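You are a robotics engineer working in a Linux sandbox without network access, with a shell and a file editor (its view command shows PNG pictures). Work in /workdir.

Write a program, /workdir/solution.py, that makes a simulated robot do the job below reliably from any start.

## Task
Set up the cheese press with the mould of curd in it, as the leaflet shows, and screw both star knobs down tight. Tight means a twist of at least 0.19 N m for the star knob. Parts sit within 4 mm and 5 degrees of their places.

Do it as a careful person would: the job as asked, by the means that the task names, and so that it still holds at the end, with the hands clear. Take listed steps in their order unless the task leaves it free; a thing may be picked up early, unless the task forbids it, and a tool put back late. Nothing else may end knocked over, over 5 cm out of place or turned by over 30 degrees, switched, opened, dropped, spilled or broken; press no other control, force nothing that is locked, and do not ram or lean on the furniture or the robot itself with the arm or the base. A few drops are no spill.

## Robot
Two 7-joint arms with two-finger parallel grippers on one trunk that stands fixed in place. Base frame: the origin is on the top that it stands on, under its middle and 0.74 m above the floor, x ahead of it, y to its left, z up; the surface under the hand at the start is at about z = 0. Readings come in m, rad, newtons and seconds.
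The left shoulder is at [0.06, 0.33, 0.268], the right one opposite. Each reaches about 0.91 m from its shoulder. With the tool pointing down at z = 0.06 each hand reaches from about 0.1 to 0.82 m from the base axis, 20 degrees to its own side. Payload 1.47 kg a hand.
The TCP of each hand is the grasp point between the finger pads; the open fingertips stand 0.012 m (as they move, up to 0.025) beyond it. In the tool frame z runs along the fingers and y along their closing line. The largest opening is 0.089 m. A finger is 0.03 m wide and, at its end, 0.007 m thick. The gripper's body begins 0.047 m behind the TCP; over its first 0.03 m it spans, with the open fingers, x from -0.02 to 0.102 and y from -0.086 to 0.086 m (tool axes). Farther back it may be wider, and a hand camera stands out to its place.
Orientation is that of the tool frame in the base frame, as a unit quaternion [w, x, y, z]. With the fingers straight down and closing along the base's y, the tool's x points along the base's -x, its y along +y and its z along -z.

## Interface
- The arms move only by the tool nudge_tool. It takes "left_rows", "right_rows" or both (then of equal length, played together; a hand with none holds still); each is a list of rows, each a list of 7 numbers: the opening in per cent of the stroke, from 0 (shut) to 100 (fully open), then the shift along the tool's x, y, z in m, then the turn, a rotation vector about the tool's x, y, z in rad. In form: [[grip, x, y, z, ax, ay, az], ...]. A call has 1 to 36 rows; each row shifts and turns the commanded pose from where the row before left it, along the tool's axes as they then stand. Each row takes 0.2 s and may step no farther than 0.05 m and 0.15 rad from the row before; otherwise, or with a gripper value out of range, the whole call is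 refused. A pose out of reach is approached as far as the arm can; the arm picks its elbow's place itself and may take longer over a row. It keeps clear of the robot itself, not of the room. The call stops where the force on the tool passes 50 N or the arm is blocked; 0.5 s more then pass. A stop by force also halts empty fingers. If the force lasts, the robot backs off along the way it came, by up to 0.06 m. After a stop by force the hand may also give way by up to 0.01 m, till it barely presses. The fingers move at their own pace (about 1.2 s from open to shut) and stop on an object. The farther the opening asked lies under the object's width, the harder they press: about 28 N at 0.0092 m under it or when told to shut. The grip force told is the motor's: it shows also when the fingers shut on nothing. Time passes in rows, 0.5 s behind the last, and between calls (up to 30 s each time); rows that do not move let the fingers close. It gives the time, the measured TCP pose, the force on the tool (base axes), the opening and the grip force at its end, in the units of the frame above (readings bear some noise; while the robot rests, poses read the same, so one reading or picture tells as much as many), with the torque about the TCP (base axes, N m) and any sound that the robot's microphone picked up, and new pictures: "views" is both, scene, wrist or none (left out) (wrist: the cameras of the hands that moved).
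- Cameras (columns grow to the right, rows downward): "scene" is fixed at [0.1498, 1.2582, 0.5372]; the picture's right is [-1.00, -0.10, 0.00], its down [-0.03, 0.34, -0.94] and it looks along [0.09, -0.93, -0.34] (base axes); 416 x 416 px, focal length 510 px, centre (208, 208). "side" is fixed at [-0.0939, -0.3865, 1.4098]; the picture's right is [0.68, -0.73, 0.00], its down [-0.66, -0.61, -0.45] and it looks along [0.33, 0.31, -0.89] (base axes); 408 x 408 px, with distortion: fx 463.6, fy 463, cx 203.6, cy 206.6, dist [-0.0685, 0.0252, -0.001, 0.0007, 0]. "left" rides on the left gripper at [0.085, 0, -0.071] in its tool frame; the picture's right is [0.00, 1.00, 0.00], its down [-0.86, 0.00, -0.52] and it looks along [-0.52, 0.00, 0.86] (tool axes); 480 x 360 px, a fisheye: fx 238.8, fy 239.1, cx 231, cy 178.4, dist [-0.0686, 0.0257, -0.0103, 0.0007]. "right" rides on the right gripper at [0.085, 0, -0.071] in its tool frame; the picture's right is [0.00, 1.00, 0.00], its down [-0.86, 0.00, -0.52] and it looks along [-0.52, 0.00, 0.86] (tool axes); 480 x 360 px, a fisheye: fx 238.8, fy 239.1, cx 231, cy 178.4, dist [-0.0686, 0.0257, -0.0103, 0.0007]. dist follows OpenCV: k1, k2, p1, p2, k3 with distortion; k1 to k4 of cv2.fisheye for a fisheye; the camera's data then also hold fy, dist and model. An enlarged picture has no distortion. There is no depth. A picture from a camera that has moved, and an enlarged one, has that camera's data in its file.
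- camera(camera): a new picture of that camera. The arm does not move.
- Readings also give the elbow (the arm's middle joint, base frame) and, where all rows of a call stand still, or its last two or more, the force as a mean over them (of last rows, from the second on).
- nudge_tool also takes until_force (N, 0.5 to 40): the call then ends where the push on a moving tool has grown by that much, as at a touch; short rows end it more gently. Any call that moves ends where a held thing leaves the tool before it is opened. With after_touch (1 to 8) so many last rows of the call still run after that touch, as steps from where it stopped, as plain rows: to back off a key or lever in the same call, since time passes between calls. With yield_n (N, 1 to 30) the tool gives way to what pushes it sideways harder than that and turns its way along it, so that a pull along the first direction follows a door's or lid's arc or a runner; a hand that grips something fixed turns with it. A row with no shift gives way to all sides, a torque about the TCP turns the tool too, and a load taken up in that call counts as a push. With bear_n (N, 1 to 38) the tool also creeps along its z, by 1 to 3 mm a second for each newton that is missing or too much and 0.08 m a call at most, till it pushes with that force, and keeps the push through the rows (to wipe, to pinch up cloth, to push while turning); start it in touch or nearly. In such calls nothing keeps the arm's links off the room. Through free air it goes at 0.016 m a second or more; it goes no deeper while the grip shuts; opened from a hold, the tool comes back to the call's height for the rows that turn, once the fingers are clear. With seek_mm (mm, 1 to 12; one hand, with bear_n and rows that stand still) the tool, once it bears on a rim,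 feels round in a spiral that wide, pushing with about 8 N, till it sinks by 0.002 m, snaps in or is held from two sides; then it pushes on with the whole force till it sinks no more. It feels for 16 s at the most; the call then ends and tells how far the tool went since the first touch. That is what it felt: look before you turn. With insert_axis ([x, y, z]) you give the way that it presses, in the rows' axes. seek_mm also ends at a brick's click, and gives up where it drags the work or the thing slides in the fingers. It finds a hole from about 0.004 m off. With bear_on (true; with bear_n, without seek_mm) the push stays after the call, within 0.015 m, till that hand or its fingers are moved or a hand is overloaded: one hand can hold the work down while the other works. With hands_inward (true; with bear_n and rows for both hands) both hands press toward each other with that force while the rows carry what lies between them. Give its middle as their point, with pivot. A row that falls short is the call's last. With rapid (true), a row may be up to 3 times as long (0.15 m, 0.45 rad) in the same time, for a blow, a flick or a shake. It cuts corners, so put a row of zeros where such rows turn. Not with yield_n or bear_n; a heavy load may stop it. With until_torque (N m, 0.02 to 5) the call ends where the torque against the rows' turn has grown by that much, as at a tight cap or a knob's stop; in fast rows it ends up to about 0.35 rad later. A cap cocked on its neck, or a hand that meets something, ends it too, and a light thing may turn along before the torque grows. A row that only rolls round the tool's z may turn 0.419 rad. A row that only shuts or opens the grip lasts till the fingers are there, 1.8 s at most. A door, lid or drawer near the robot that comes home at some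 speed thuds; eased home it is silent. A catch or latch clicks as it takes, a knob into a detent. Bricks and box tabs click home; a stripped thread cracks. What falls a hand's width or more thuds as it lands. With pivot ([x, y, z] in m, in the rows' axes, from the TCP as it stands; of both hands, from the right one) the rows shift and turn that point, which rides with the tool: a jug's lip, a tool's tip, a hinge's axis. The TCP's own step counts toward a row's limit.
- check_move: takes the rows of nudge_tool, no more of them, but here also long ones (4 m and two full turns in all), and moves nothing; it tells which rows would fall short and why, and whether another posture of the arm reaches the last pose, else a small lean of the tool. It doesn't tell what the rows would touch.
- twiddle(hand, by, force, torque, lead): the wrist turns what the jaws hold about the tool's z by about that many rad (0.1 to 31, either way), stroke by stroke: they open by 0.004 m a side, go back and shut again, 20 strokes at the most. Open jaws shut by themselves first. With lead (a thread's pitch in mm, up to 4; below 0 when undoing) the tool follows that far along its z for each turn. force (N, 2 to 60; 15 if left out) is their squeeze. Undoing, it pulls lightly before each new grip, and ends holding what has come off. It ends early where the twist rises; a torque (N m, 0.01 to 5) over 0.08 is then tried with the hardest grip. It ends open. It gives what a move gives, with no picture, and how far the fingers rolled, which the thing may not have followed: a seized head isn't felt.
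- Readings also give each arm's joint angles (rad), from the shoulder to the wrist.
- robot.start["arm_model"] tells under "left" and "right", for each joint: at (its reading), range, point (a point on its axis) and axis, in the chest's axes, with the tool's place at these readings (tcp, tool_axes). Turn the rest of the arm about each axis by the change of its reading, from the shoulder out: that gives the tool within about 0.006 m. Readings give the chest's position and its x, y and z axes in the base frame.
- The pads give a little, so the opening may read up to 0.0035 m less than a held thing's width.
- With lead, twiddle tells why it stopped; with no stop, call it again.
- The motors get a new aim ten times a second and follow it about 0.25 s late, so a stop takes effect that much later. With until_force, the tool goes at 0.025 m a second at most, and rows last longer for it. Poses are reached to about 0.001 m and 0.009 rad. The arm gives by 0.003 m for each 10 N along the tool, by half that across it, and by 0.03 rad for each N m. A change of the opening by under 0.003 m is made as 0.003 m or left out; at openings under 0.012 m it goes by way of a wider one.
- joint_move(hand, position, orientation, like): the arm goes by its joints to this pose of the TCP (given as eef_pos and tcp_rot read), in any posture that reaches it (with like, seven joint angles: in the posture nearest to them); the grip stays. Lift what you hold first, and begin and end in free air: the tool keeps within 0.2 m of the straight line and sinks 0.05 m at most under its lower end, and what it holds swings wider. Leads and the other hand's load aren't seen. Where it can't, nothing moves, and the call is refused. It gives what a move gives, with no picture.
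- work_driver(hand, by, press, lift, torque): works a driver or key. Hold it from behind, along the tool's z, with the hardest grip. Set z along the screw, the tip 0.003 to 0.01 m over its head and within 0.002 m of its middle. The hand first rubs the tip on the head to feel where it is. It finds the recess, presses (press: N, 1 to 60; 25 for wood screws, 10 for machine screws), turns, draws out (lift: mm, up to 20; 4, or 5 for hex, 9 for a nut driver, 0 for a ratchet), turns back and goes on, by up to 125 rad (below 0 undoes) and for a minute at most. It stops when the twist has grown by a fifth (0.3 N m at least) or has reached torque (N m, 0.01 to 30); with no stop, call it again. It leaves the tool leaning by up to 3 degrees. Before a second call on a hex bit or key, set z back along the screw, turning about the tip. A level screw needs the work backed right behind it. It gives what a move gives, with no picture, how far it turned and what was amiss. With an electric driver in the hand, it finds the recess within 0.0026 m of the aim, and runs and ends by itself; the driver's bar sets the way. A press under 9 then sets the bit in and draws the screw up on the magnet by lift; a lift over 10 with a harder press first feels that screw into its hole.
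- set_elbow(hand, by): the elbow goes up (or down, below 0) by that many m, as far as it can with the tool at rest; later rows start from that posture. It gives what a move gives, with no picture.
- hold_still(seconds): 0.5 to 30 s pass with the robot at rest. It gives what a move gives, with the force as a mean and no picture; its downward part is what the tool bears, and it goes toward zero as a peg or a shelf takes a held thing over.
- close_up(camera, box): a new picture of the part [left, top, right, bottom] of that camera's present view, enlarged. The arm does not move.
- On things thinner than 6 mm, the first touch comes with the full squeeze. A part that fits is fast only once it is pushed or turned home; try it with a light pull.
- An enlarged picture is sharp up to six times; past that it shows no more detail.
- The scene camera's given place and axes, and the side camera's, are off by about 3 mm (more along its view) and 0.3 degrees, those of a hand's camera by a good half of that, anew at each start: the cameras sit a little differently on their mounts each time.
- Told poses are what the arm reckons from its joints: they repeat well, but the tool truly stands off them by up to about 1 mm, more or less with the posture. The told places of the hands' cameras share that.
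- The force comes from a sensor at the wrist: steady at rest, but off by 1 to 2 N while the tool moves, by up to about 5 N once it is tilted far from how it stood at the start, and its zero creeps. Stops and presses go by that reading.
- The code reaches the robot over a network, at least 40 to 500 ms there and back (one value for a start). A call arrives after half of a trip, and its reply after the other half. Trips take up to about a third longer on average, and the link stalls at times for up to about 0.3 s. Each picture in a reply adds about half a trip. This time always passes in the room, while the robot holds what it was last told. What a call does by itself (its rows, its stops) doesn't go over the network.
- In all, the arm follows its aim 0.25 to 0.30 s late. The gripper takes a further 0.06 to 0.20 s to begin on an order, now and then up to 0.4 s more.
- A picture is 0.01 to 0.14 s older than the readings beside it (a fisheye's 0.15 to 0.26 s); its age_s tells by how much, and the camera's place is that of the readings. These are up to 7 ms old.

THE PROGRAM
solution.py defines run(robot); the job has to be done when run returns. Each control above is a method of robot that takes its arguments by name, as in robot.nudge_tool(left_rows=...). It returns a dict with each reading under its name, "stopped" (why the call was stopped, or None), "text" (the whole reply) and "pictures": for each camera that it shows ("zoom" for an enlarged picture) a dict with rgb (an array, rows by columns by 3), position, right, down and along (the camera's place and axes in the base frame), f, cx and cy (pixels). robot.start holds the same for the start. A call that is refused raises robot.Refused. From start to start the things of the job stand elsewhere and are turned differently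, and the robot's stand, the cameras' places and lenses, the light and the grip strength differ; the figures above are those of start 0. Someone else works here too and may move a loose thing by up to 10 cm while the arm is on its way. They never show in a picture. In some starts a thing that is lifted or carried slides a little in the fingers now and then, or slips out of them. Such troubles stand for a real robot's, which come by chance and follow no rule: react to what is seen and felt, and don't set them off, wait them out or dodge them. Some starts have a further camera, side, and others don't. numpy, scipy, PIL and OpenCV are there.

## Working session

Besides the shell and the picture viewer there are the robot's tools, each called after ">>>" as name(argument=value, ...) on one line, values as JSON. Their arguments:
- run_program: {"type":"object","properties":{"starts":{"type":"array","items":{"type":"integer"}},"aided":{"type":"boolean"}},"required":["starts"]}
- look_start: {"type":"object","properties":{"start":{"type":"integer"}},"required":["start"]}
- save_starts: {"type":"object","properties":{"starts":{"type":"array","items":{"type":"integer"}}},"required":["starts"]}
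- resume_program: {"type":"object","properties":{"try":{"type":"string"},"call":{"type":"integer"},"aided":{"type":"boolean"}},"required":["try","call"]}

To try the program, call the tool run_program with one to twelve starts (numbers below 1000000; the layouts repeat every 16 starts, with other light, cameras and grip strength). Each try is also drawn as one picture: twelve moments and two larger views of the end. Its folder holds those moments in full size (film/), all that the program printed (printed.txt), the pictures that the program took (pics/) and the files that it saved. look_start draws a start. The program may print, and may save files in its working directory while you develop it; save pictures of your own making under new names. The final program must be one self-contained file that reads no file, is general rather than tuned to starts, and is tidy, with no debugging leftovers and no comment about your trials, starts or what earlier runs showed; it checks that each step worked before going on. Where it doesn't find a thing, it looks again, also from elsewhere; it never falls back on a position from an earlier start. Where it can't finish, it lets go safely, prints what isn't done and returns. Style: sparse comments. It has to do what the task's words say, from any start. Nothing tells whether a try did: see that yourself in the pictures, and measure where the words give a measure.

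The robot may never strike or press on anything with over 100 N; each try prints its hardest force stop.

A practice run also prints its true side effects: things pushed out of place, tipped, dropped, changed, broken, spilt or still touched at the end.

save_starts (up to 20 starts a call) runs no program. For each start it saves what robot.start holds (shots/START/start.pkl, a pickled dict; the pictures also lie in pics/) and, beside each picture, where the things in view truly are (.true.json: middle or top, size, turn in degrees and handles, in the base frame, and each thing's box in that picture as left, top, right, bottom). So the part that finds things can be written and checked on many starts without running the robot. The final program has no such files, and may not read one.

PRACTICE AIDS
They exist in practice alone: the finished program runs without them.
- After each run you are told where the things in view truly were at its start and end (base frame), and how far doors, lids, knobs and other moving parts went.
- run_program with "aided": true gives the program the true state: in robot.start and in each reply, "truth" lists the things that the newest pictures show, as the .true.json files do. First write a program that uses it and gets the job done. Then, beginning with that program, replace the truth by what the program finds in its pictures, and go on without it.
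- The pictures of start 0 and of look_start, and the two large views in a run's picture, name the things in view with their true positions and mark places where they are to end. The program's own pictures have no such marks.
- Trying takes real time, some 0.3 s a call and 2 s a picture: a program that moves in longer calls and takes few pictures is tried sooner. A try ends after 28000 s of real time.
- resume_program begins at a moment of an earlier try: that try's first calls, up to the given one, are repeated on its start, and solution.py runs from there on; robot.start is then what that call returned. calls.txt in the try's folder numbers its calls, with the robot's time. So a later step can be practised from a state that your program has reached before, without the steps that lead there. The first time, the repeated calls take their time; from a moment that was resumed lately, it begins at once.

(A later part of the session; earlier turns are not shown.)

View /workdir/m.png

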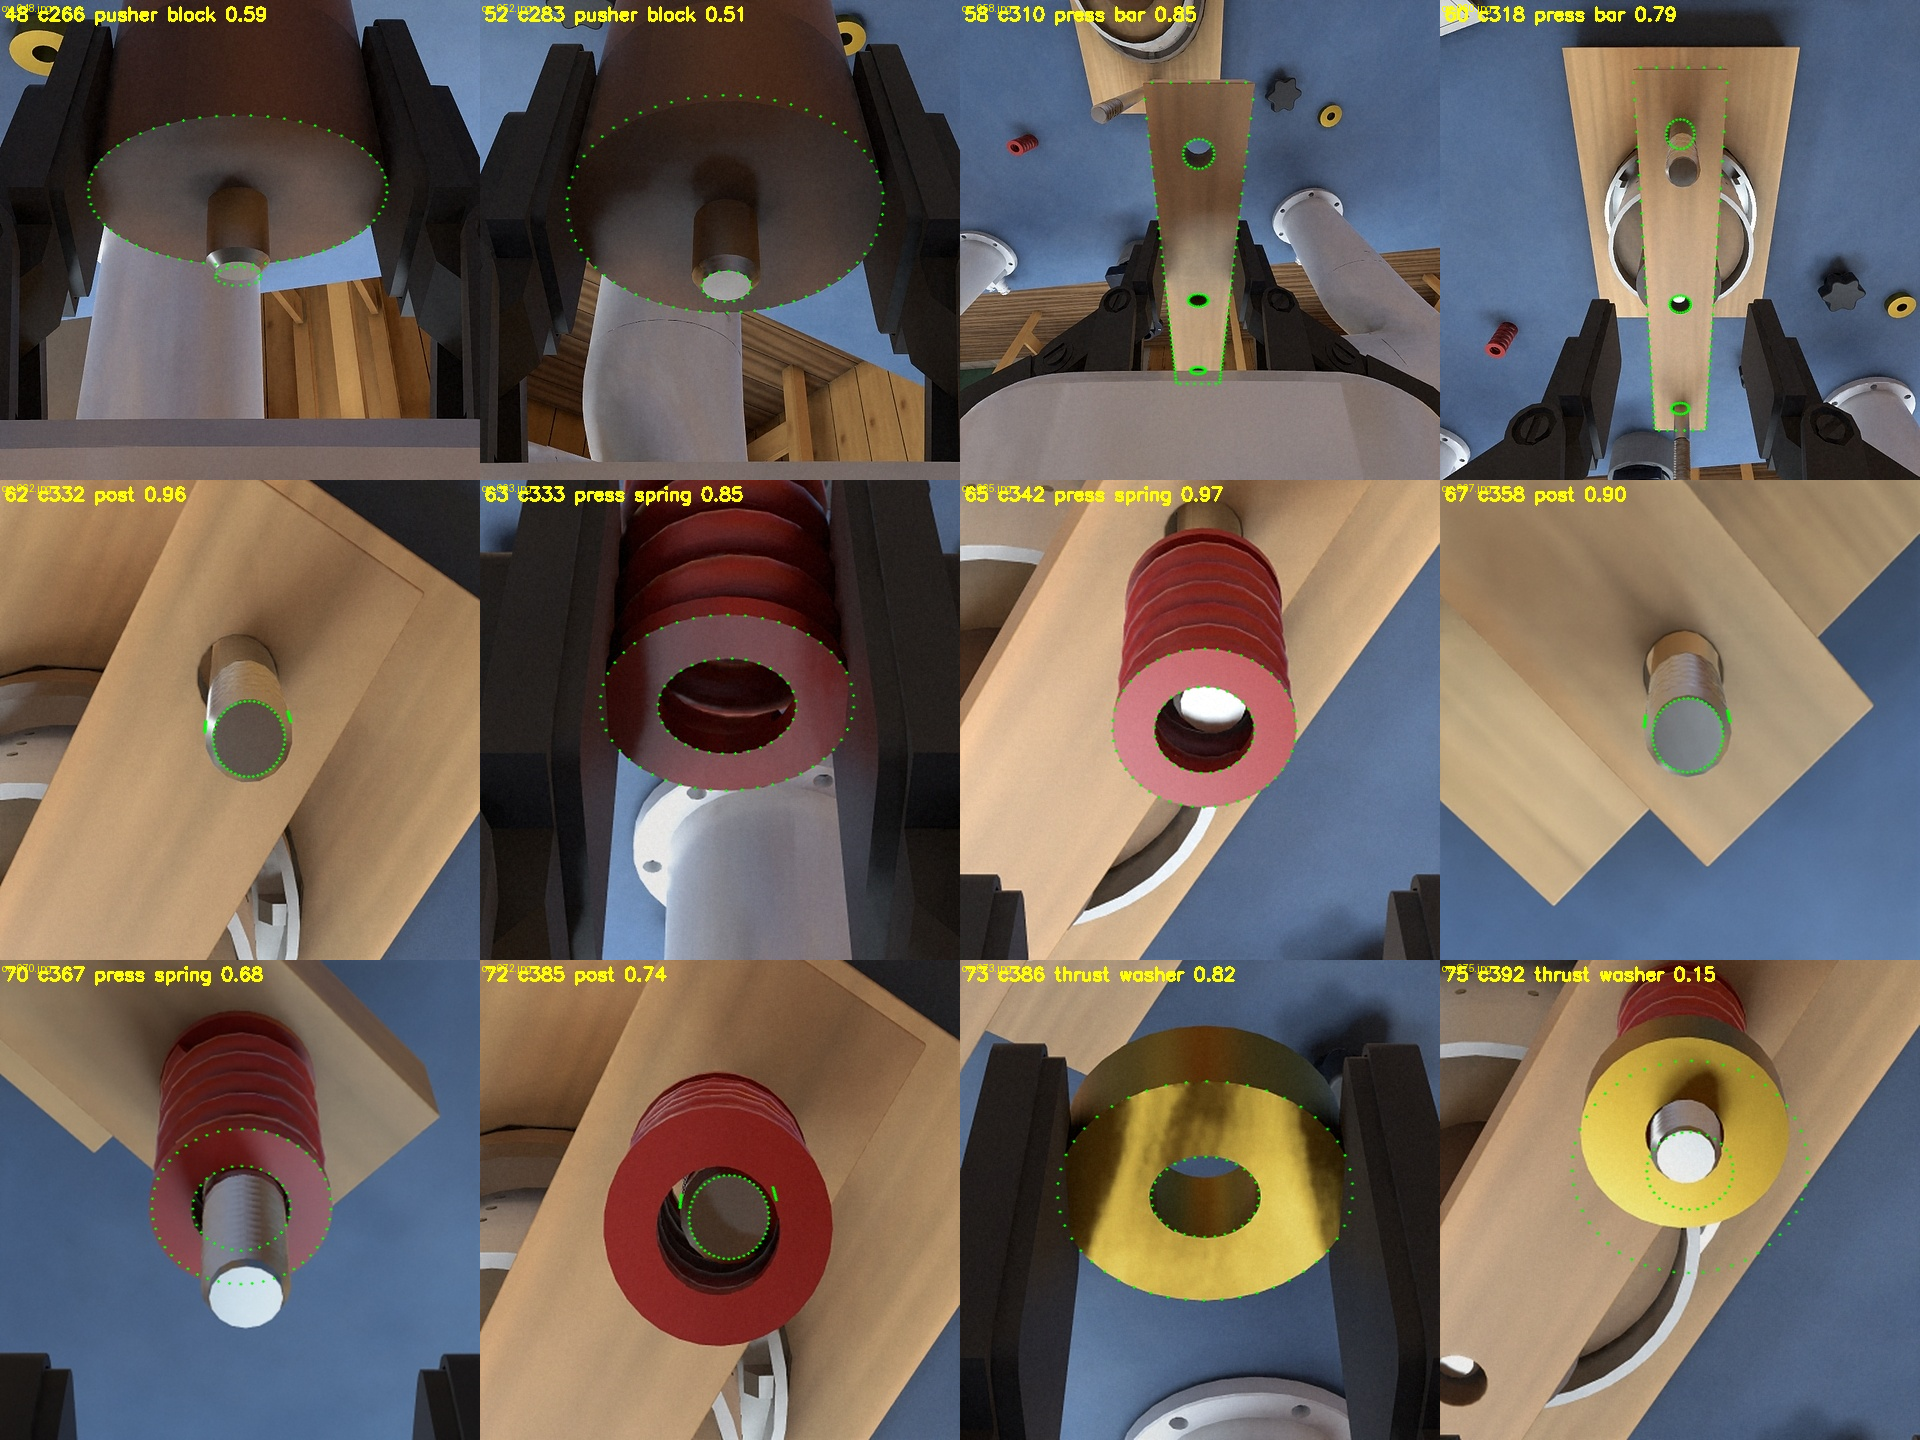

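```bash
cd /workdir && ls && cat build.sh && wc -l dev/*.py && cat dev/a_vision.py
```

```text
__pycache__
build.sh
clean.py
dev
ed.py
m.png
m2.png
mkres.py
mont.py
ov.py
ov2.py
ov_lay.png
ov_scene.png
pics
runs
shots
solution.py
start0
#!/bin/sh
cd /workdir
cat dev/a_vision.py dev/b_robot.py dev/c_task.py > clean.py
if [ "$1" = clean ]; then cp clean.py solution.py; else cat clean.py dev/z_debug.py $1 > solution.py; fi
python -m py_compile solution.py && wc -l clean.py
  395 dev/a_vision.py
  381 dev/a_vision_v0.py
  289 dev/b_robot.py
  383 dev/c_task.py
   24 dev/col.py
   27 dev/e1.py
   32 dev/e2.py
   16 dev/e3.py
   20 dev/e4.py
   21 dev/e5.py
   11 dev/e6.py
   31 dev/g1.py
   34 dev/geo.py
   11 dev/knob.py
   69 dev/lib0.py
   25 dev/m1.py
   16 dev/m2.py
    7 dev/mos.py
   19 dev/t_det.py
   12 dev/t_det2.py
   27 dev/t_match.py
   25 dev/u.py
   16 dev/wall.py
   17 dev/x1.py
   92 dev/z_debug.py
 2000 total
"""Set up the cheese press as its leaflet shows and screw both star knobs tight.

Poses are 4x4 matrices in the base frame; a part's pose is that of the middle of its foot.
"""
from dataclasses import dataclass
from functools import cached_property

import cv2
import numpy as np
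from scipy.optimize import least_squares
from scipy.spatial.transform import Rotation

UP = np.array([0.0, 0.0, 1.0])
SIDE = {"left": 1, "right": -1}
SHOULDERS = {name: np.array([0.06, 0.33 * side]) for name, side in SIDE.items()}
FEET = [(np.zeros(2), 0.055)] + [(xy, 0.063) for xy in SHOULDERS.values()]
STROKE, PAD, WRIST = 0.089, 0.015, 0.247   # full opening, half a pad's width, wrist behind the TCP
ROLL_LIMIT = 2.7
TUCKED = 0.21                              # distance of a drawn-in hand from its shoulder

# Places to look from, as distance from the shoulder and azimuth (outward is positive).
STATIONS = [(0.23, -1.2), (0.42, -0.7), (0.4, -0.1), (0.24, 0.2)]
MORE_STATIONS = [(0.23, -1.6), (0.36, -1.1), (0.25, -0.6), (0.52, -0.7), (0.5, -0.3), (0.45, 0.3), (0.25, 0.9)]
# Roll of the wrist, and the TCP's distance behind and above the post's end.
CALIBRATION_VIEWS = [(-1.9, 0.075, 0.06), (-1.9, 0.0, 0.06), (0.0, 0.0, 0.06), (0.0, 0.075, 0.06),
                     (0.0, 0.04, 0.13), (1.9, 0.075, 0.06), (1.9, 0.0, 0.06)]
SHIFTS = [(0, 0), (0, 0)] + [(r * np.cos(a), r * np.sin(a)) for r, n in ((0.0011, 4), (0.002, 6))
                             for a in np.arange(n) * 2 * np.pi / n]


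class Trouble(Exception):
    """A step went wrong and may be tried again."""


# ---------------------------------------------------------------- geometry

def wrap(angle, period=2 * np.pi):
    return (angle + period / 2) % period - period / 2


def turn(vector):
    return Rotation.from_rotvec(vector).as_matrix()


def rotvec(matrix):
    return Rotation.from_matrix(matrix).as_rotvec()


def pose(position=(0, 0, 0), axes=np.eye(3)):
    result = np.eye(4)
    result[:3, :3], result[:3, 3] = axes, position
    return result


def standing(xy, z=0.0, yaw=0.0):
    return pose((xy[0], xy[1], z), turn(UP * yaw))


def hanging(position, yaw, lean=0.0):
    """Tool pointing down with its camera toward yaw; a positive lean raises the camera."""
    return pose(position, turn(UP * yaw) @ np.diag([1, -1, -1]) @ turn((0, lean, 0)))


def raised(frame, by):
    return pose(UP * by) @ frame


def at_height(frame, z):
    return raised(frame, z - frame[2, 3])


def carry(frame, points):
    return np.asarray(points) @ frame[:3, :3].T + frame[:3, 3]


def bearing(vector):
    return np.arctan2(vector[1], vector[0])


def heading(angle):
    return np.array([np.cos(angle), np.sin(angle)])


def part_yaw(frame):
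    return bearing(frame[:, 0])


def tool_yaw(frame):
    return bearing(frame[:, 1]) + np.pi / 2


def tilt(frame):
    return np.arccos(min(1.0, abs(frame[2, 2])))


def apart(a, b):
    return np.linalg.norm(a[:2, 3] - b[:2, 3])


def corner_distance(a, b):
    """Signed distance to a corner, from the signed distances to its two sides."""
    return np.hypot(np.maximum(a, 0), np.maximum(b, 0)) + np.minimum(np.maximum(a, b), 0)


def line(start, end, step, spin):
    """Poses from start to end, no more than step and spin apart."""
    shift, twist = end[:3, 3] - start[:3, 3], rotvec(end[:3, :3] @ start[:3, :3].T)
    count = int(max(np.linalg.norm(shift) / step, np.linalg.norm(twist) / spin)) + 1
    return [pose(start[:3, 3] + t * shift, turn(t * twist) @ start[:3, :3]) for t in np.arange(1, count + 1) / count]


# ---------------------------------------------------------------- the parts

def ring(radius, z, count=48, x=0.0, lobes=0.0):
    """Edge points, each followed by its tangent."""
    a = np.linspace(0, 2 * np.pi, count, endpoint=False)
    r, dr = radius + lobes * np.cos(6 * a), -6 * lobes * np.sin(6 * a)
    c, s = np.cos(a), np.sin(a)
    tangent = np.c_[dr * c - r * s, dr * s + r * c, 0 * a]
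    return np.c_[x + r * c, r * s, z + 0 * a, tangent / np.hypot(r, dr)[:, None]]


def rectangle(half_x, half_y, z, spacing):
    edges = []
    for sign in (1, -1):
        for x in np.arange(spacing / 2 - half_x, half_x, spacing):
            edges.append((x, sign * half_y, z, -sign, 0, 0))
        for y in np.arange(spacing / 2 - half_y, half_y, spacing):
            edges.append((sign * half_x, y, z, 0, sign, 0))
    return np.array(edges)


@dataclass(eq=False)
class Kind:
    name: str
    height: float
    radius: float
    edges: np.ndarray
    paint: str = ""
    face: float = 0.0          # height of the face that shows the paint
    half: tuple = (0.0, 0.0)   # half sides, for the rectangular parts
    period: float = 0.0        # turn after which it looks the same; 0 if round
    skirt: np.ndarray = None   # lower edges, seen only on the near side
    shaft: tuple = None        # heights between which its flanks are seen
    width: float = 0.0         # between the pads
    tips: float = 0.0          # height of the fingertips in the grasp
    floor: float = 0.002       # lowest height that a pad's corner may take
    offset: tuple = (0.0, 0.0)  # of the grasp from the part's axis, in tool x and y

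    @property
    def extent(self):
        return np.hypot(*self.half) + self.radius

    def distance(self, frame, points):
        """Level distance of points from the part's footprint."""
        x, y = np.moveaxis((points[..., :2] - frame[:2, 3]) @ frame[:2, :2], -1, 0)
        return corner_distance(np.abs(x) - self.half[0], np.abs(y) - self.half[1]) - self.radius

    def outline(self, eye):
        """The edges that are seen from eye, in the part's own frame."""
        edges = [self.edges]
        if self.skirt is not None:
            outward = np.cross(self.skirt[:, 3:], UP)
            sight = eye - self.skirt[:, :3]
            near = (outward * sight).sum(1) > 0.3 * np.linalg.norm(sight[:, :2], axis=1)
            edges.append(self.skirt[near & (self.skirt[:, :2] @ eye[:2] > 0)])
        if self.shaft:
            spread = np.arccos(min(1.0, self.radius / np.linalg.norm(eye[:2])))
            for a in (bearing(eye) - spread, bearing(eye) + spread):
                edges.append([(*self.radius * heading(a), z, *UP) for z in np.linspace(*self.shaft, 10)])
        return np.vstack(edges)


POST_X, POST_TOP = 0.088, 0.222
POST = Kind("post", POST_TOP, 0.005, ring(0.004, POST_TOP), shaft=(0.213, 0.2205))
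BASE = Kind("press base", 0.034, 0.0, np.r_[rectangle(0.12, 0.082, 0.034, 0.008), ring(0.063, 0.034)],
            "wood", 0.034, half=(0.12, 0.082), period=np.pi)
DISH = Kind("whey dish", 0.024, 0.062, np.r_[ring(0.062, 0.024, 64), ring(0.059, 0.024, 64)],
            "steel", 0.016, width=0.005, tips=0.011, floor=0.008, offset=(0.0, 0.0595))
MOULD = Kind("curd mould", 0.074, 0.05, np.r_[ring(0.05, 0.074, 64), ring(0.047, 0.074, 64)],
             "cream", 0.066, width=0.005, tips=0.059, floor=0.058, offset=(0.0, 0.0473))
FOLLOWER = Kind("follower disc", 0.038, 0.046, np.r_[ring(0.046, 0.014, 72), ring(0.007, 0.038, 24)],
                "wood", 0.014, width=0.018, tips=0.017, floor=0.0165)
PUSHER = Kind("pusher block", 0.063, 0.025, np.r_[ring(0.025, 0.051, 64), ring(0.0035, 0.063, 16)],
              "brown", 0.051, width=0.05, tips=0.024)
BAR = Kind("press bar", 0.018, 0.0,
           np.vstack([rectangle(0.112, 0.018, 0.018, 0.006)]
                     + [ring(0.0058, 0.018, 24, x) for x in (-POST_X, 0, POST_X)]),
           "wood", 0.018, half=(0.112, 0.018), period=np.pi, width=0.036, tips=0.003, offset=(0.033, 0.0))
SPRING = Kind("press spring", 0.036, 0.011, np.r_[ring(0.011, 0.036), ring(0.006, 0.036, 32)],
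              "red", 0.03, width=0.022, tips=0.014)
WASHER = Kind("thrust washer", 0.009, 0.015, np.r_[ring(0.015, 0.009), ring(0.0055, 0.009, 32)],
              "brass", 0.008, width=0.03, tips=0.002)
KNOB = Kind("star knob", 0.028, 0.02, ring(0.0185, 0.027, 96, lobes=0.0032), "black", 0.025,
            period=np.pi / 3, skirt=ring(0.0185, 0.015, 96, lobes=0.0032), width=0.038, tips=0.012)
STOCK = {BASE: 1, BAR: 1, MOULD: 1, DISH: 1, FOLLOWER: 1, PUSHER: 1, SPRING: 2, WASHER: 2, KNOB: 2}

# Ranges of log red/blue, log red/green and log brightness, each relative to the table top.
PAINTS = {
    "table": [((-9, 0.25), (-9, 0.14), (-9, 0.7))],
    "wood": [((0.78, 1.4), (0.3, 0.56), (-0.05, 9))],
    "steel": [((0.28, 0.78), (0.12, 0.42), (-0.5, 9))],
    "cream": [((0.45, 0.9), (0.1, 0.36), (0.15, 9))],
    "brown": [((0.75, 1.5), (0.43, 0.78), (-1.0, 0.15))],
    "red": [((0.75, 9), (0.68, 9), (-9, 9))],
    "brass": [((0.8, 9), (0.15, 0.75), (-9, 9)), ((0.35, 9), (0.1, 0.75), (0.55, 9))],
    "black": [((0.25, 0.8), (0.1, 0.42), (-9, -0.3))],
}


# ---------------------------------------------------------------- vision

def remap(image, pixels):
    flat = pixels.reshape(-1, 2).astype(np.float32)
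    block = np.pad(flat, ((0, -len(flat) % 1024), (0, 0))).reshape(-1, 1024, 2)
    values = cv2.remap(image, block, None, cv2.INTER_LINEAR, borderMode=cv2.BORDER_CONSTANT)
    return values.reshape(len(block) * 1024, -1)[:len(flat)].reshape(*pixels.shape[:-1], -1)


def grid(low, high, cell, z=0.0):
    x, y = np.meshgrid(*(np.arange(a, b, cell) for a, b in zip(low, high)))
    return np.dstack([x, y, 0 * x + z])


class View:
    """A picture of a hand's camera; mount corrects the camera's told place."""

    def __init__(self, picture, mount, told=None):
        self.picture = picture
        self.rgb = np.asarray(picture["rgb"], np.float32)
        axes = np.array([picture["right"], picture["down"], picture["along"]]).T
        self.told = pose(picture["position"], turn(rotvec(axes))) if told is None else told
        self.frame = self.told @ mount
        self.eye = self.frame[:3, 3]

    def local(self, points):
        return (points - self.eye) @ self.frame[:3, :3]

    def pixels(self, points):
        pic, p = self.picture, self.local(points)
        if pic.get("model") == "fisheye":
            r = np.hypot(p[..., 0], p[..., 1]) + 1e-9
            a = np.arctan2(r, p[..., 2])
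            scale = a * np.polyval([*pic["dist"][::-1], 1], a * a) / r
        else:
            scale = 1 / np.maximum(p[..., 2], 1e-6)
        return p[..., :2] * scale[..., None] * (pic["f"], pic.get("fy", pic["f"])) + (pic["cx"], pic["cy"])

    def inside(self, pixels, margin=2):
        return ((pixels > margin) & (pixels < np.array(self.rgb.shape[1::-1]) - 1 - margin)).all(-1)

    def shows(self, points):
        """Whether points are in the picture and not behind the open gripper."""
        x, y, z = np.moveaxis(self.local(points), -1, 0)
        free = (y < 0.13 * z) | ((y < 0.55 * z) & (np.abs(x) < 0.3 * z))
        return free & (np.hypot(x, y) < 1.4 * z) & self.inside(self.pixels(points))

    @cached_property
    def colours(self):
        logs = np.log(cv2.GaussianBlur(self.rgb, (0, 0), 0.7) + 4)
        return np.dstack([logs[..., 0] - logs[..., 2], logs[..., 0] - logs[..., 1],
                          np.log(np.exp(logs).mean(2))])

    @cached_property
    def table_colour(self):
        points = grid((0.0, -0.6), (0.7, 0.7), 0.005)
        seen = remap(self.colours, self.pixels(points[self.shows(points)]))
        bluest = np.percentile(seen[:, 0], 15)
        return np.median(seen[seen[:, 0] < bluest + 0.1], axis=0)

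    def painted(self, points, paint):
        colours = remap(self.colours, self.pixels(points)) - self.table_colour
        return np.max([np.clip(0.5 + np.minimum(colours - box[:, 0], box[:, 1] - colours) / 0.1, 0, 1).min(-1)
                       for box in np.array(PAINTS[paint])], axis=0)

    @cached_property
    def slopes(self):
        smooth = cv2.GaussianBlur(self.rgb, (0, 0), 1.0)
        return [cv2.Sobel(smooth, cv2.CV_32F, *order, scale=1 / 8) for order in ((1, 0), (0, 1))]

    @cached_property
    def grain(self):
        gx, gy = self.slopes
        return np.sqrt(4 * np.median((gx * gx + gy * gy).sum(2)) + 2.0)

    @cached_property
    def edge_field(self):
        """Edge direction as a doubled angle; unit length on clear edges."""
        gx, gy = self.slopes
        xx, yy, xy = (gx * gx).sum(2), (gy * gy).sum(2), (gx * gy).sum(2)
        return np.dstack([xx - yy, 2 * xy]) / (xx + yy + np.float32(self.grain ** 2))[..., None]

    def normals(self, points, tangents):
        along = self.pixels(points + 1e-4 * tangents) - self.pixels(points)
        return along[:, ::-1] * (1, -1) / (np.linalg.norm(along, axis=1, keepdims=True) + 1e-12)

    def edge_offsets(self, pixels, normals, window):
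        """Distance along each normal to the best edge within window, and that edge's weight."""
        steps = np.arange(-window, window + 0.1, 0.5)
        line = pixels[:, None] + steps[:, None] * normals[:, None]
        gx, gy = (remap(slope, line) for slope in self.slopes)
        strength = np.linalg.norm(gx * normals[:, None, :1] + gy * normals[:, None, 1:], axis=2)
        before, here, after = strength[:, :-2], strength[:, 1:-1], strength[:, 2:]
        merit = here * (here >= before) * (here > after) * np.exp(-(steps[1:-1] / window) ** 2)
        best = np.arange(len(pixels)), merit.argmax(1)
        bend = np.minimum(before[best] - 2 * here[best] + after[best], -1e-6)
        offsets = steps[1:-1][best[1]] + np.clip(0.25 * (before[best] - after[best]) / bend, -0.5, 0.5)
        weights = merit[best] ** 2 / (merit[best] ** 2 + 4 * self.grain ** 2)
        return offsets, weights * self.inside(pixels, window)


def match(view, kind, guess, spans, tool=None):
    """Fit a part's edges to a picture.

    spans: how far guess may be off along and about the base's axes, or those of the tool that holds it.
    Returns the pose and the share of the edges that the picture bears out.
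    """
    spans = np.array(spans, float)
    outline = kind.outline(carry(np.linalg.inv(guess), view.eye))
    axes, pivot = (np.eye(3), carry(guess, UP * kind.height)) if tool is None else (tool[:3, :3], carry(tool, UP * 0.018))
    arms, tangents = carry(guess, outline[:, :3]) - pivot, outline[:, 3:] @ guess[:3, :3].T

    def moved(x):
        return (pivot + x[..., :3] @ axes.T)[..., None, :] + arms @ np.swapaxes(turn(x[..., 3:] @ axes.T), -1, -2)

    def support(field, x, normals):
        doubled = np.c_[normals[:, 0] ** 2 - normals[:, 1] ** 2, 2 * normals[:, 0] * normals[:, 1]]
        return (remap(field, view.pixels(moved(x))) * doubled).sum(-1)

    def normals_at(x):
        return view.normals(moved(x), tangents @ turn(axes @ x[3:]).T)

    lever = np.r_[1, 1, 1, [np.linalg.norm(np.cross(arms, axis), axis=1).max() for axis in axes.T]]
    per_metre = view.picture["f"] / view.local(pivot)[2]
    cell = max(0.0004, 1.5 / per_metre)
    while np.prod(2 * np.round(spans * lever / cell) + 1) > 12000:
        cell *= 1.1
    ticks = [np.arange(-n, n + 1) * cell / arm for n, arm in zip(np.round(spans * lever / cell), lever)]
    field = cv2.GaussianBlur(view.edge_field, (0, 0), max(0.7, 0.4 * cell * per_metre))
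    best, x = -np.inf, None
    for spin in ticks[5]:
        trials = np.stack(np.meshgrid(*ticks[:5], [spin]), -1).reshape(-1, 6)
        scores = support(field, trials, normals_at(np.r_[np.zeros(5), spin])).mean(1)
        if scores.max() > best:
            best, x = scores.max(), trials[scores.argmax()]

    free = np.flatnonzero(spans)
    for window in np.round(np.geomspace(max(4.0, 1.3 * cell * per_metre), 3.0, 6)):
        pixels, normals = view.pixels(moved(x)), normals_at(x)
        offsets, weights = view.edge_offsets(pixels, normals, window)
        shifted = view.pixels(moved(x + 1e-6 * np.eye(6)[free]))
        jacobian = ((shifted - pixels) * normals).sum(-1).T / 1e-6
        prior, step = np.diag(9 / spans[free] ** 2), np.zeros(len(free))
        for _ in range(5):
            w = weights / (1 + ((offsets - jacobian @ step) / (window / 4)) ** 2)
            step = np.linalg.solve((jacobian.T * w) @ jacobian + prior, (jacobian.T * w) @ offsets - prior @ x[free])
        x[free] += step

    shown = view.inside(view.pixels(moved(x)))
    borne = support(view.edge_field, x, normals_at(x)) > 0.5
    found = pose(pivot + axes @ x[:3], turn(axes @ x[3:])) @ pose(-pivot) @ guess
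    return found, (borne & shown).sum() / max(shown.sum(), 0.6 * len(shown))


def lug_bearing(view, dish):
    """Direction of one of the dish's six lugs: theirs are the only radial edges in it."""
    a, r = np.meshgrid(np.radians(np.arange(0, 360, 0.5)), np.linspace(0.05, 0.056, 7))
    band = remap(view.rgb, view.pixels(carry(dish, np.dstack([r * np.cos(a), r * np.sin(a), 0 * a + 0.011]))))
    change = np.linalg.norm(np.roll(band, 2, 1) - np.roll(band, -2, 1), axis=2)
    change = change ** 2 / (change ** 2 + (4 * np.median(change) + 2) ** 2)
    return part_yaw(dish) + np.angle((change * np.exp(6j * a)).sum()) / 6


def candidates(view, kind, cell=0.002):
    """Scored guesses at a part on the table: its paint within its outline, and bare table round it."""
    points = grid(view.eye[:2] - 0.45, view.eye[:2] + 0.45, cell, kind.face)
    shown = view.shows(points)
    table = view.painted(points, "table")
    inner = (shown * (1 - table) * (0.5 + 0.5 * view.painted(points, kind.paint))).astype(np.float32)
    outer = (shown * table).astype(np.float32)
    size = (int((kind.extent + 0.015) / cell) + 0.1) * cell
    stencil = grid((-size, -size), (size + cell / 2, size + cell / 2), cell)
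    best, yaws = np.zeros_like(inner), np.zeros_like(inner)
    for yaw in np.radians(np.arange(0, 180, 3)) if any(kind.half) else [0.0]:
        distance = kind.distance(standing((0, 0), 0, yaw), stencil)
        body, margin = distance < -0.002, (distance > 0.004) & (distance < 0.013)
        score = cv2.filter2D(inner, -1, body / body.sum()) * cv2.filter2D(outer, -1, margin / margin.sum())
        yaws[score > best] = yaw
        best = np.maximum(best, score)
    found = []
    while len(found) < 6 and best.max() > 0.25:
        at = np.unravel_index(best.argmax(), best.shape)
        found.append((best[at], kind, standing(points[at], 0, yaws[at])))
        best[kind.distance(found[-1][2], points) < kind.radius + kind.half[1]] = 0
    return found
```

```bash
cd /workdir && cat dev/b_robot.py
```

```text
# ---------------------------------------------------------------- the room

@dataclass(eq=False)
class Part:
    kind: Kind
    pose: np.ndarray
    placed: bool = False


def distance_to(mask, cell):
    """Signed distance to the cells of a mask."""
    inside, outside = (cv2.distanceTransform(m.astype(np.uint8), cv2.DIST_L2, 5) for m in (mask, ~mask))
    return np.clip((outside - inside) * cell, -1, 1)


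class Room:
    """What stands in a hand's way. A wall is assumed wherever the table ends."""

    LOW, CELL, LEAFLET_TOP = (-0.6, -1.1), 0.005, 0.27

    def __init__(self):
        self.points = grid(self.LOW, (1.2, 1.1), self.CELL)
        self.bare = np.zeros(self.points.shape[:2], bool)
        self.parts = []
        self.to_wall = self.to_leaflet = None

    def near(self, xy, radius):
        return np.linalg.norm(self.points[..., :2] - xy, axis=2) < radius

    def note(self, view):
        table = view.shows(self.points) & (view.painted(self.points, "table") > 0.5)
        self.bare |= cv2.morphologyEx(table.astype(np.uint8), cv2.MORPH_OPEN, np.ones((3, 3))) > 0
        for part in self.parts:
            self.bare |= part.kind.distance(part.pose, self.points) < 0.03
        _, labels, sizes, _ = cv2.connectedComponentsWithStats(self.bare.astype(np.uint8))
        top = np.argwhere(labels == 1 + sizes[1:, cv2.CC_STAT_AREA].argmax())[:, ::-1]
        hull = cv2.fillConvexPoly(np.zeros(self.bare.shape, np.uint8), cv2.convexHull(top.astype(np.int32)), 1) > 0
        home = self.near(SHOULDERS["left"], 0.3) | self.near(SHOULDERS["right"], 0.3) | self.near((0, 0), 0.3)
        covered = cv2.morphologyEx((hull & ~self.bare & ~home).astype(np.uint8), cv2.MORPH_OPEN, np.ones((15, 15)))
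        self.to_wall, self.to_leaflet = distance_to(~hull & ~home, self.CELL), distance_to(covered > 0, self.CELL)

    def read(self, field, points):
        return remap(field, (points[..., :2] - self.LOW) / self.CELL)[..., 0]

    def gaps(self, balls, ignore=()):
        """Least gaps of balls (x, y, z, radius) to the wall, to the leaflet and to each part."""
        solids = [(self.read(self.to_wall, balls), 9), (self.read(self.to_leaflet, balls), self.LEAFLET_TOP)]
        solids += [(part.kind.distance(part.pose, balls), part.pose[2, 3] + part.kind.height)
                   for part in self.parts if part not in ignore]
        return np.array([(corner_distance(level, balls[:, 2] - top) - balls[:, 3]).min() for level, top in solids])

    def crowding(self, balls, ignore=()):
        gaps = self.gaps(balls, ignore)
        return 5 * (np.clip(1 - gaps / 0.025, 0, 3) ** 2).sum() + 50 * (np.delete(gaps, 1) < 0).sum()

    def vacant(self, xy, radius):
        """Whether a disc of the table is clear of the robot's feet and of all known parts."""
        return (all(np.linalg.norm(xy - foot) > radius + size for foot, size in FEET)
                and all(part.kind.distance(part.pose, xy) > radius for part in self.parts))


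# ---------------------------------------------------------------- the hands

def fingertip(opening):
    """How far the fingertips stand beyond the TCP."""
    return np.sqrt(0.055 ** 2 - (opening / 2 - 0.009) ** 2) - 0.03


def gripper_balls(opening):
    tip, y = fingertip(opening), opening / 2
    half = [(x, y + 0.004, tip - 0.005, 0.005) for x in (-0.01, 0, 0.01)]
    half += [(x, y + 0.007, tip - 0.022, 0.009) for x in (-0.007, 0.007)]
    half += [(0, y + 0.014, tip - 0.045, 0.016), (0, y + 0.027, -0.06, 0.018),
             (0, 0.02, -0.082, 0.035), (-0.03, 0.018, -0.105, 0.026)]
    middle = [(0.09, 0, -0.08, 0.02), (0.055, 0, -0.11, 0.018)] + [(0, 0, z, 0.045) for z in (-0.14, -0.19, -WRIST)]
    return np.vstack([half, np.array(half) * (1, -1, 1, 1), middle])


def part_balls(kind):
    radius = kind.radius or kind.half[1]
    size = min(radius, 0.012)
    return np.array([(x + (radius - size) * np.cos(a), (radius - size) * np.sin(a), size, size)
                     for x in np.unique(np.linspace(-1, 1, 9) * (kind.half[0] - kind.half[1]))
                     for a in np.arange(8) * np.pi / 4])


class Hand:
    """One arm. aim is the commanded pose, which the rows of a call start from."""

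    def __init__(self, robot, name, room):
        self.robot, self.name, self.room = robot, name, room
        self.shoulder = SHOULDERS[name]
        self.readings = dict(robot.start)
        self.aim, self.opening = self.tcp, STROKE
        self.mount, self.calibrated = np.eye(4), False
        self.lens = robot.start["pictures"][name]
        self.camera = np.linalg.inv(self.tcp) @ View(self.lens, self.mount).told
        self.load = self.held = None   # the kind of part in the fingers, and its pose in the tool frame

    def call(self, control, **arguments):
        self.readings.update(getattr(self.robot, control)(**arguments))
        return self.readings

    def read(self, key):
        return self.readings[f"{self.name}_{key}"]

    @property
    def tcp(self):
        return pose(self.read("eef_pos"), Rotation.from_quat(np.roll(self.read("tcp_rot"), -1)).as_matrix())

    def radius(self, frame):
        return np.linalg.norm(frame[:2, 3] - self.shoulder)

    def azimuth(self, frame):
        return bearing(frame[:2, 3] - self.shoulder)

    def roll(self, frame):
        """Angle of the camera from the direction away from the shoulder."""
        return wrap(tool_yaw(frame) - self.azimuth(frame))

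    def station(self, radius, azimuth, z, roll=0.0):
        return hanging((*self.shoulder + radius * heading(azimuth), z), azimuth + roll)

    def spare(self, frame):
        """How far a pose lies within the arm's reach; below 0 if out of it."""
        wrist = frame @ pose((0, 0, -WRIST))
        stretch = np.hypot(self.radius(wrist) - 0.076, wrist[2, 3] - 0.268)
        return min(0.635 - stretch, 1.5 * (self.radius(wrist) - 0.185), ROLL_LIMIT - abs(self.roll(frame)))

    def balls(self, poses, opening=None):
        """Gripper, load and forearm at these poses, as balls."""
        shape = gripper_balls(self.opening if opening is None else opening)
        if self.load:
            load = part_balls(self.load)
            shape = np.r_[shape, np.c_[carry(self.held, load[:, :3]), load[:, 3]]]
        balls = []
        for frame in poses:
            wrist, back = carry(frame, (0, 0, -WRIST)), np.r_[-heading(self.azimuth(frame)), 0]
            balls += [np.c_[carry(frame, shape[:, :3]), shape[:, 3]],
                      [(*wrist + 0.076 * back, 0.05), (*wrist + 0.15 * back + 0.03 * UP, 0.045)]]
        return np.vstack(balls)

    # -- moving

    def rows(self, poses):
        steps = [np.linalg.inv(a) @ b for a, b in zip([self.aim, *poses], poses)]
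        return {f"{self.name}_rows": [[100 * self.opening / STROKE, *s[:3, 3].tolist(), *rotvec(s[:3, :3]).tolist()]
                                      for s in steps]}

    def reaches(self, poses):
        picks = np.unique(np.linspace(0, len(poses) - 1, 30).round().astype(int))
        try:
            return "every row" in self.robot.check_move(**self.rows([poses[i] for i in picks]))["text"]
        except self.robot.Refused:
            return False

    def play(self, poses, **options):
        """Run through poses; returns why the hand stopped short, or None."""
        for first in range(0, len(poses), 36):
            part = poses[first:first + 36]
            stopped = self.call("nudge_tool", views="none", **self.rows(part), **options)["stopped"]
            tcp = self.tcp
            if stopped:
                path = [p for a, b in zip([self.aim, *part], part) for p in line(a, b, 0.0005, 0.01)]
                self.aim = min(path, key=lambda p: np.linalg.norm((p - tcp)[:3] * (0.1, 0.1, 0.1, 1)))
            else:
                self.aim = part[-1]
            if np.linalg.norm((tcp - self.aim)[:3] * (0.1, 0.1, 0.1, 1)) > 0.006:
                self.aim = tcp
                stopped = stopped or "it fell short"
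            if stopped:
                return stopped
        return None

    def follow(self, poses, **options):
        stopped = self.play(poses, **options)
        if stopped:
            raise Trouble(f"the {self.name} hand stopped: {stopped}")
        self.aim = pose(0.3 * (self.tcp - self.aim)[:3, 3]) @ self.aim

    def go(self, goal, step=0.02):
        self.follow(line(self.aim, goal, step, 0.1) + [goal])

    def arc(self, start, end):
        """Poses that swing round the shoulder, so that the wrist stays within its range."""
        ends = np.array([(self.radius(f), self.azimuth(f), f[2, 3], self.roll(f)) for f in (start, end)])
        leans = np.array([rotvec(self.station(*e)[:3, :3].T @ f[:3, :3]) for e, f in zip(ends, (start, end))])
        r, a, z, roll = ends[1] - ends[0]
        count = 1 + int(max(np.linalg.norm((r, z, a * ends[:, 0].max())) / 0.035,
                            (abs(a + roll) + np.linalg.norm(leans[1] - leans[0])) / 0.14))
        return [self.station(*(1 - t, t) @ ends) @ pose(axes=turn((1 - t, t) @ leans))
                for t in np.arange(1, count + 1) / count]

    def route(self, goal):
        """The lowest clear way to goal: out along the fingers, round the shoulder, and in along them."""
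        best = None
        for tucked in (False, True):
            for z in (0.16, 0.22, 0.28, 0.31, 0.34, 0.37, 0.4):
                out, back = (f @ pose((0, 0, min(0, (z - f[2, 3]) / f[2, 2]))) for f in (self.aim, goal))
                stops = [out, back]
                if tucked:
                    roll = np.copysign(np.pi / 2, self.roll(out) + self.roll(back))
                    stops[1:1] = [self.station(TUCKED, self.azimuth(f), max(z, 0.3), roll) for f in stops]
                swing = [out] + [p for a, b in zip(stops, stops[1:]) for p in self.arc(a, b)]
                gap = self.room.gaps(self.balls(swing)).min()
                poses = line(self.aim, out, 0.03, 0.1) + swing[1:] + line(back, goal, 0.03, 0.1) + [goal]
                if gap > 0.02 and self.reaches(poses):
                    return poses
                if 0.0 < gap <= 0.02 and (best is None or gap > best[0]):
                    best = gap, poses
        return best[1] if best and self.reaches(best[1]) else None

    def travel(self, goal):
        self.lift_elbow()
        poses = self.route(goal)
        if poses is None:
            raise Trouble(f"the {self.name} hand finds no clear way")
        self.follow(poses)

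    def lift_elbow(self):
        aside = (self.read("elbow")[:2] - self.shoulder) @ heading(self.azimuth(self.aim) + np.pi / 2)
        if abs(aside) > 0.13:
            self.call("set_elbow", hand=self.name, by=0.2)

    def unwind(self, goal):
        """Go by the joints to a pose in free air, in the plain elbow-up posture."""
        side = SIDE[self.name]
        like = [-side * self.azimuth(goal), -0.5, 0, 1.9, 0, 1.4, side * self.roll(goal)]
        self.call("joint_move", hand=self.name, position=goal[:3, 3].tolist(), like=[float(q) for q in like],
                  orientation=np.roll(Rotation.from_matrix(goal[:3, :3]).as_quat(), 1).tolist())
        self.aim = self.tcp

    def park(self):
        azimuth = SIDE[self.name] * 1.3
        if abs(self.azimuth(self.aim) - azimuth) > 0.05 or self.radius(self.aim) > TUCKED + 0.01:
            self.load, self.opening = None, 0.03
            self.travel(self.station(TUCKED, azimuth, 0.34, np.copysign(np.pi / 2, self.roll(self.aim))))
            self.unwind(self.aim)

    def settle(self, goal):
        """Come to goal from a small turn away: the arm leaves very small steps out."""
        for sign in (1, -1, 1, -1, 1):
            away = goal @ pose((0, 0, -0.004), turn(sign * np.array((0.012, 0.012, 0.025))))
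            self.follow(line(self.aim, away, 0.02, 0.1) + [goal, goal])
            shift, twist = (self.tcp - goal)[:3, 3], rotvec(self.tcp[:3, :3] @ goal[:3, :3].T)
            self.aim = pose(self.aim[:3, 3] + 0.3 * shift, turn(0.4 * twist) @ self.aim[:3, :3])
            if np.linalg.norm(shift[:2]) < 0.0006 and np.linalg.norm(twist) < 0.005:
                return

    def feel(self, goal, step, force=4.0):
        """Move toward goal until something is touched; returns whether it was."""
        stopped = self.play(line(self.aim, goal, step, 0.05), until_force=force)
        if self.load:
            self.check_load()
        return bool(stopped)

    # -- gripping

    def fingers(self, opening):
        self.opening = float(np.clip(opening, 0, STROKE))
        self.play([self.aim] * 3)

    def check_load(self):
        width, wanted = self.read("grip_width"), self.load.width
        if not max(0.0008, wanted - 0.005) < width < wanted + 0.003 or self.read("grasp_force") < 5:
            raise Trouble(f"the {self.load.name} is not properly in the fingers")

    # -- looking

    def picture(self):
        return View(self.call("camera", camera=self.name)["pictures"][self.name], self.mount)

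    def close_up(self, kind, guess, margin):
        wide = View(self.lens, self.mount, self.tcp @ self.camera)
        edges = carry(guess, kind.edges[:, :3])
        corners = wide.pixels(edges[:, None] + margin * np.r_[np.eye(3), -np.eye(3)]).reshape(-1, 2)
        size = np.array(wide.rgb.shape[1::-1])
        side = int(np.clip(np.ptp(corners, axis=0).max() + 10, 80, size[1]))
        corner = np.clip((corners.min(0) + corners.max(0) - side) / 2, 0, size - side).astype(int).tolist()
        reply = self.call("close_up", camera=self.name, box=[*corner, corner[0] + side, corner[1] + side])
        return View(reply["pictures"]["zoom"], self.mount)

    def sight(self, kind, guess, span, spin=0.1):
        """Measure an upright part near guess; returns its pose, the fit's share and the view."""
        view = self.close_up(kind, guess, span)
        spin = min(spin, kind.period / 2)
        return (*match(view, kind, guess, (span, span, 0, 0, 0, spin)), view)
```

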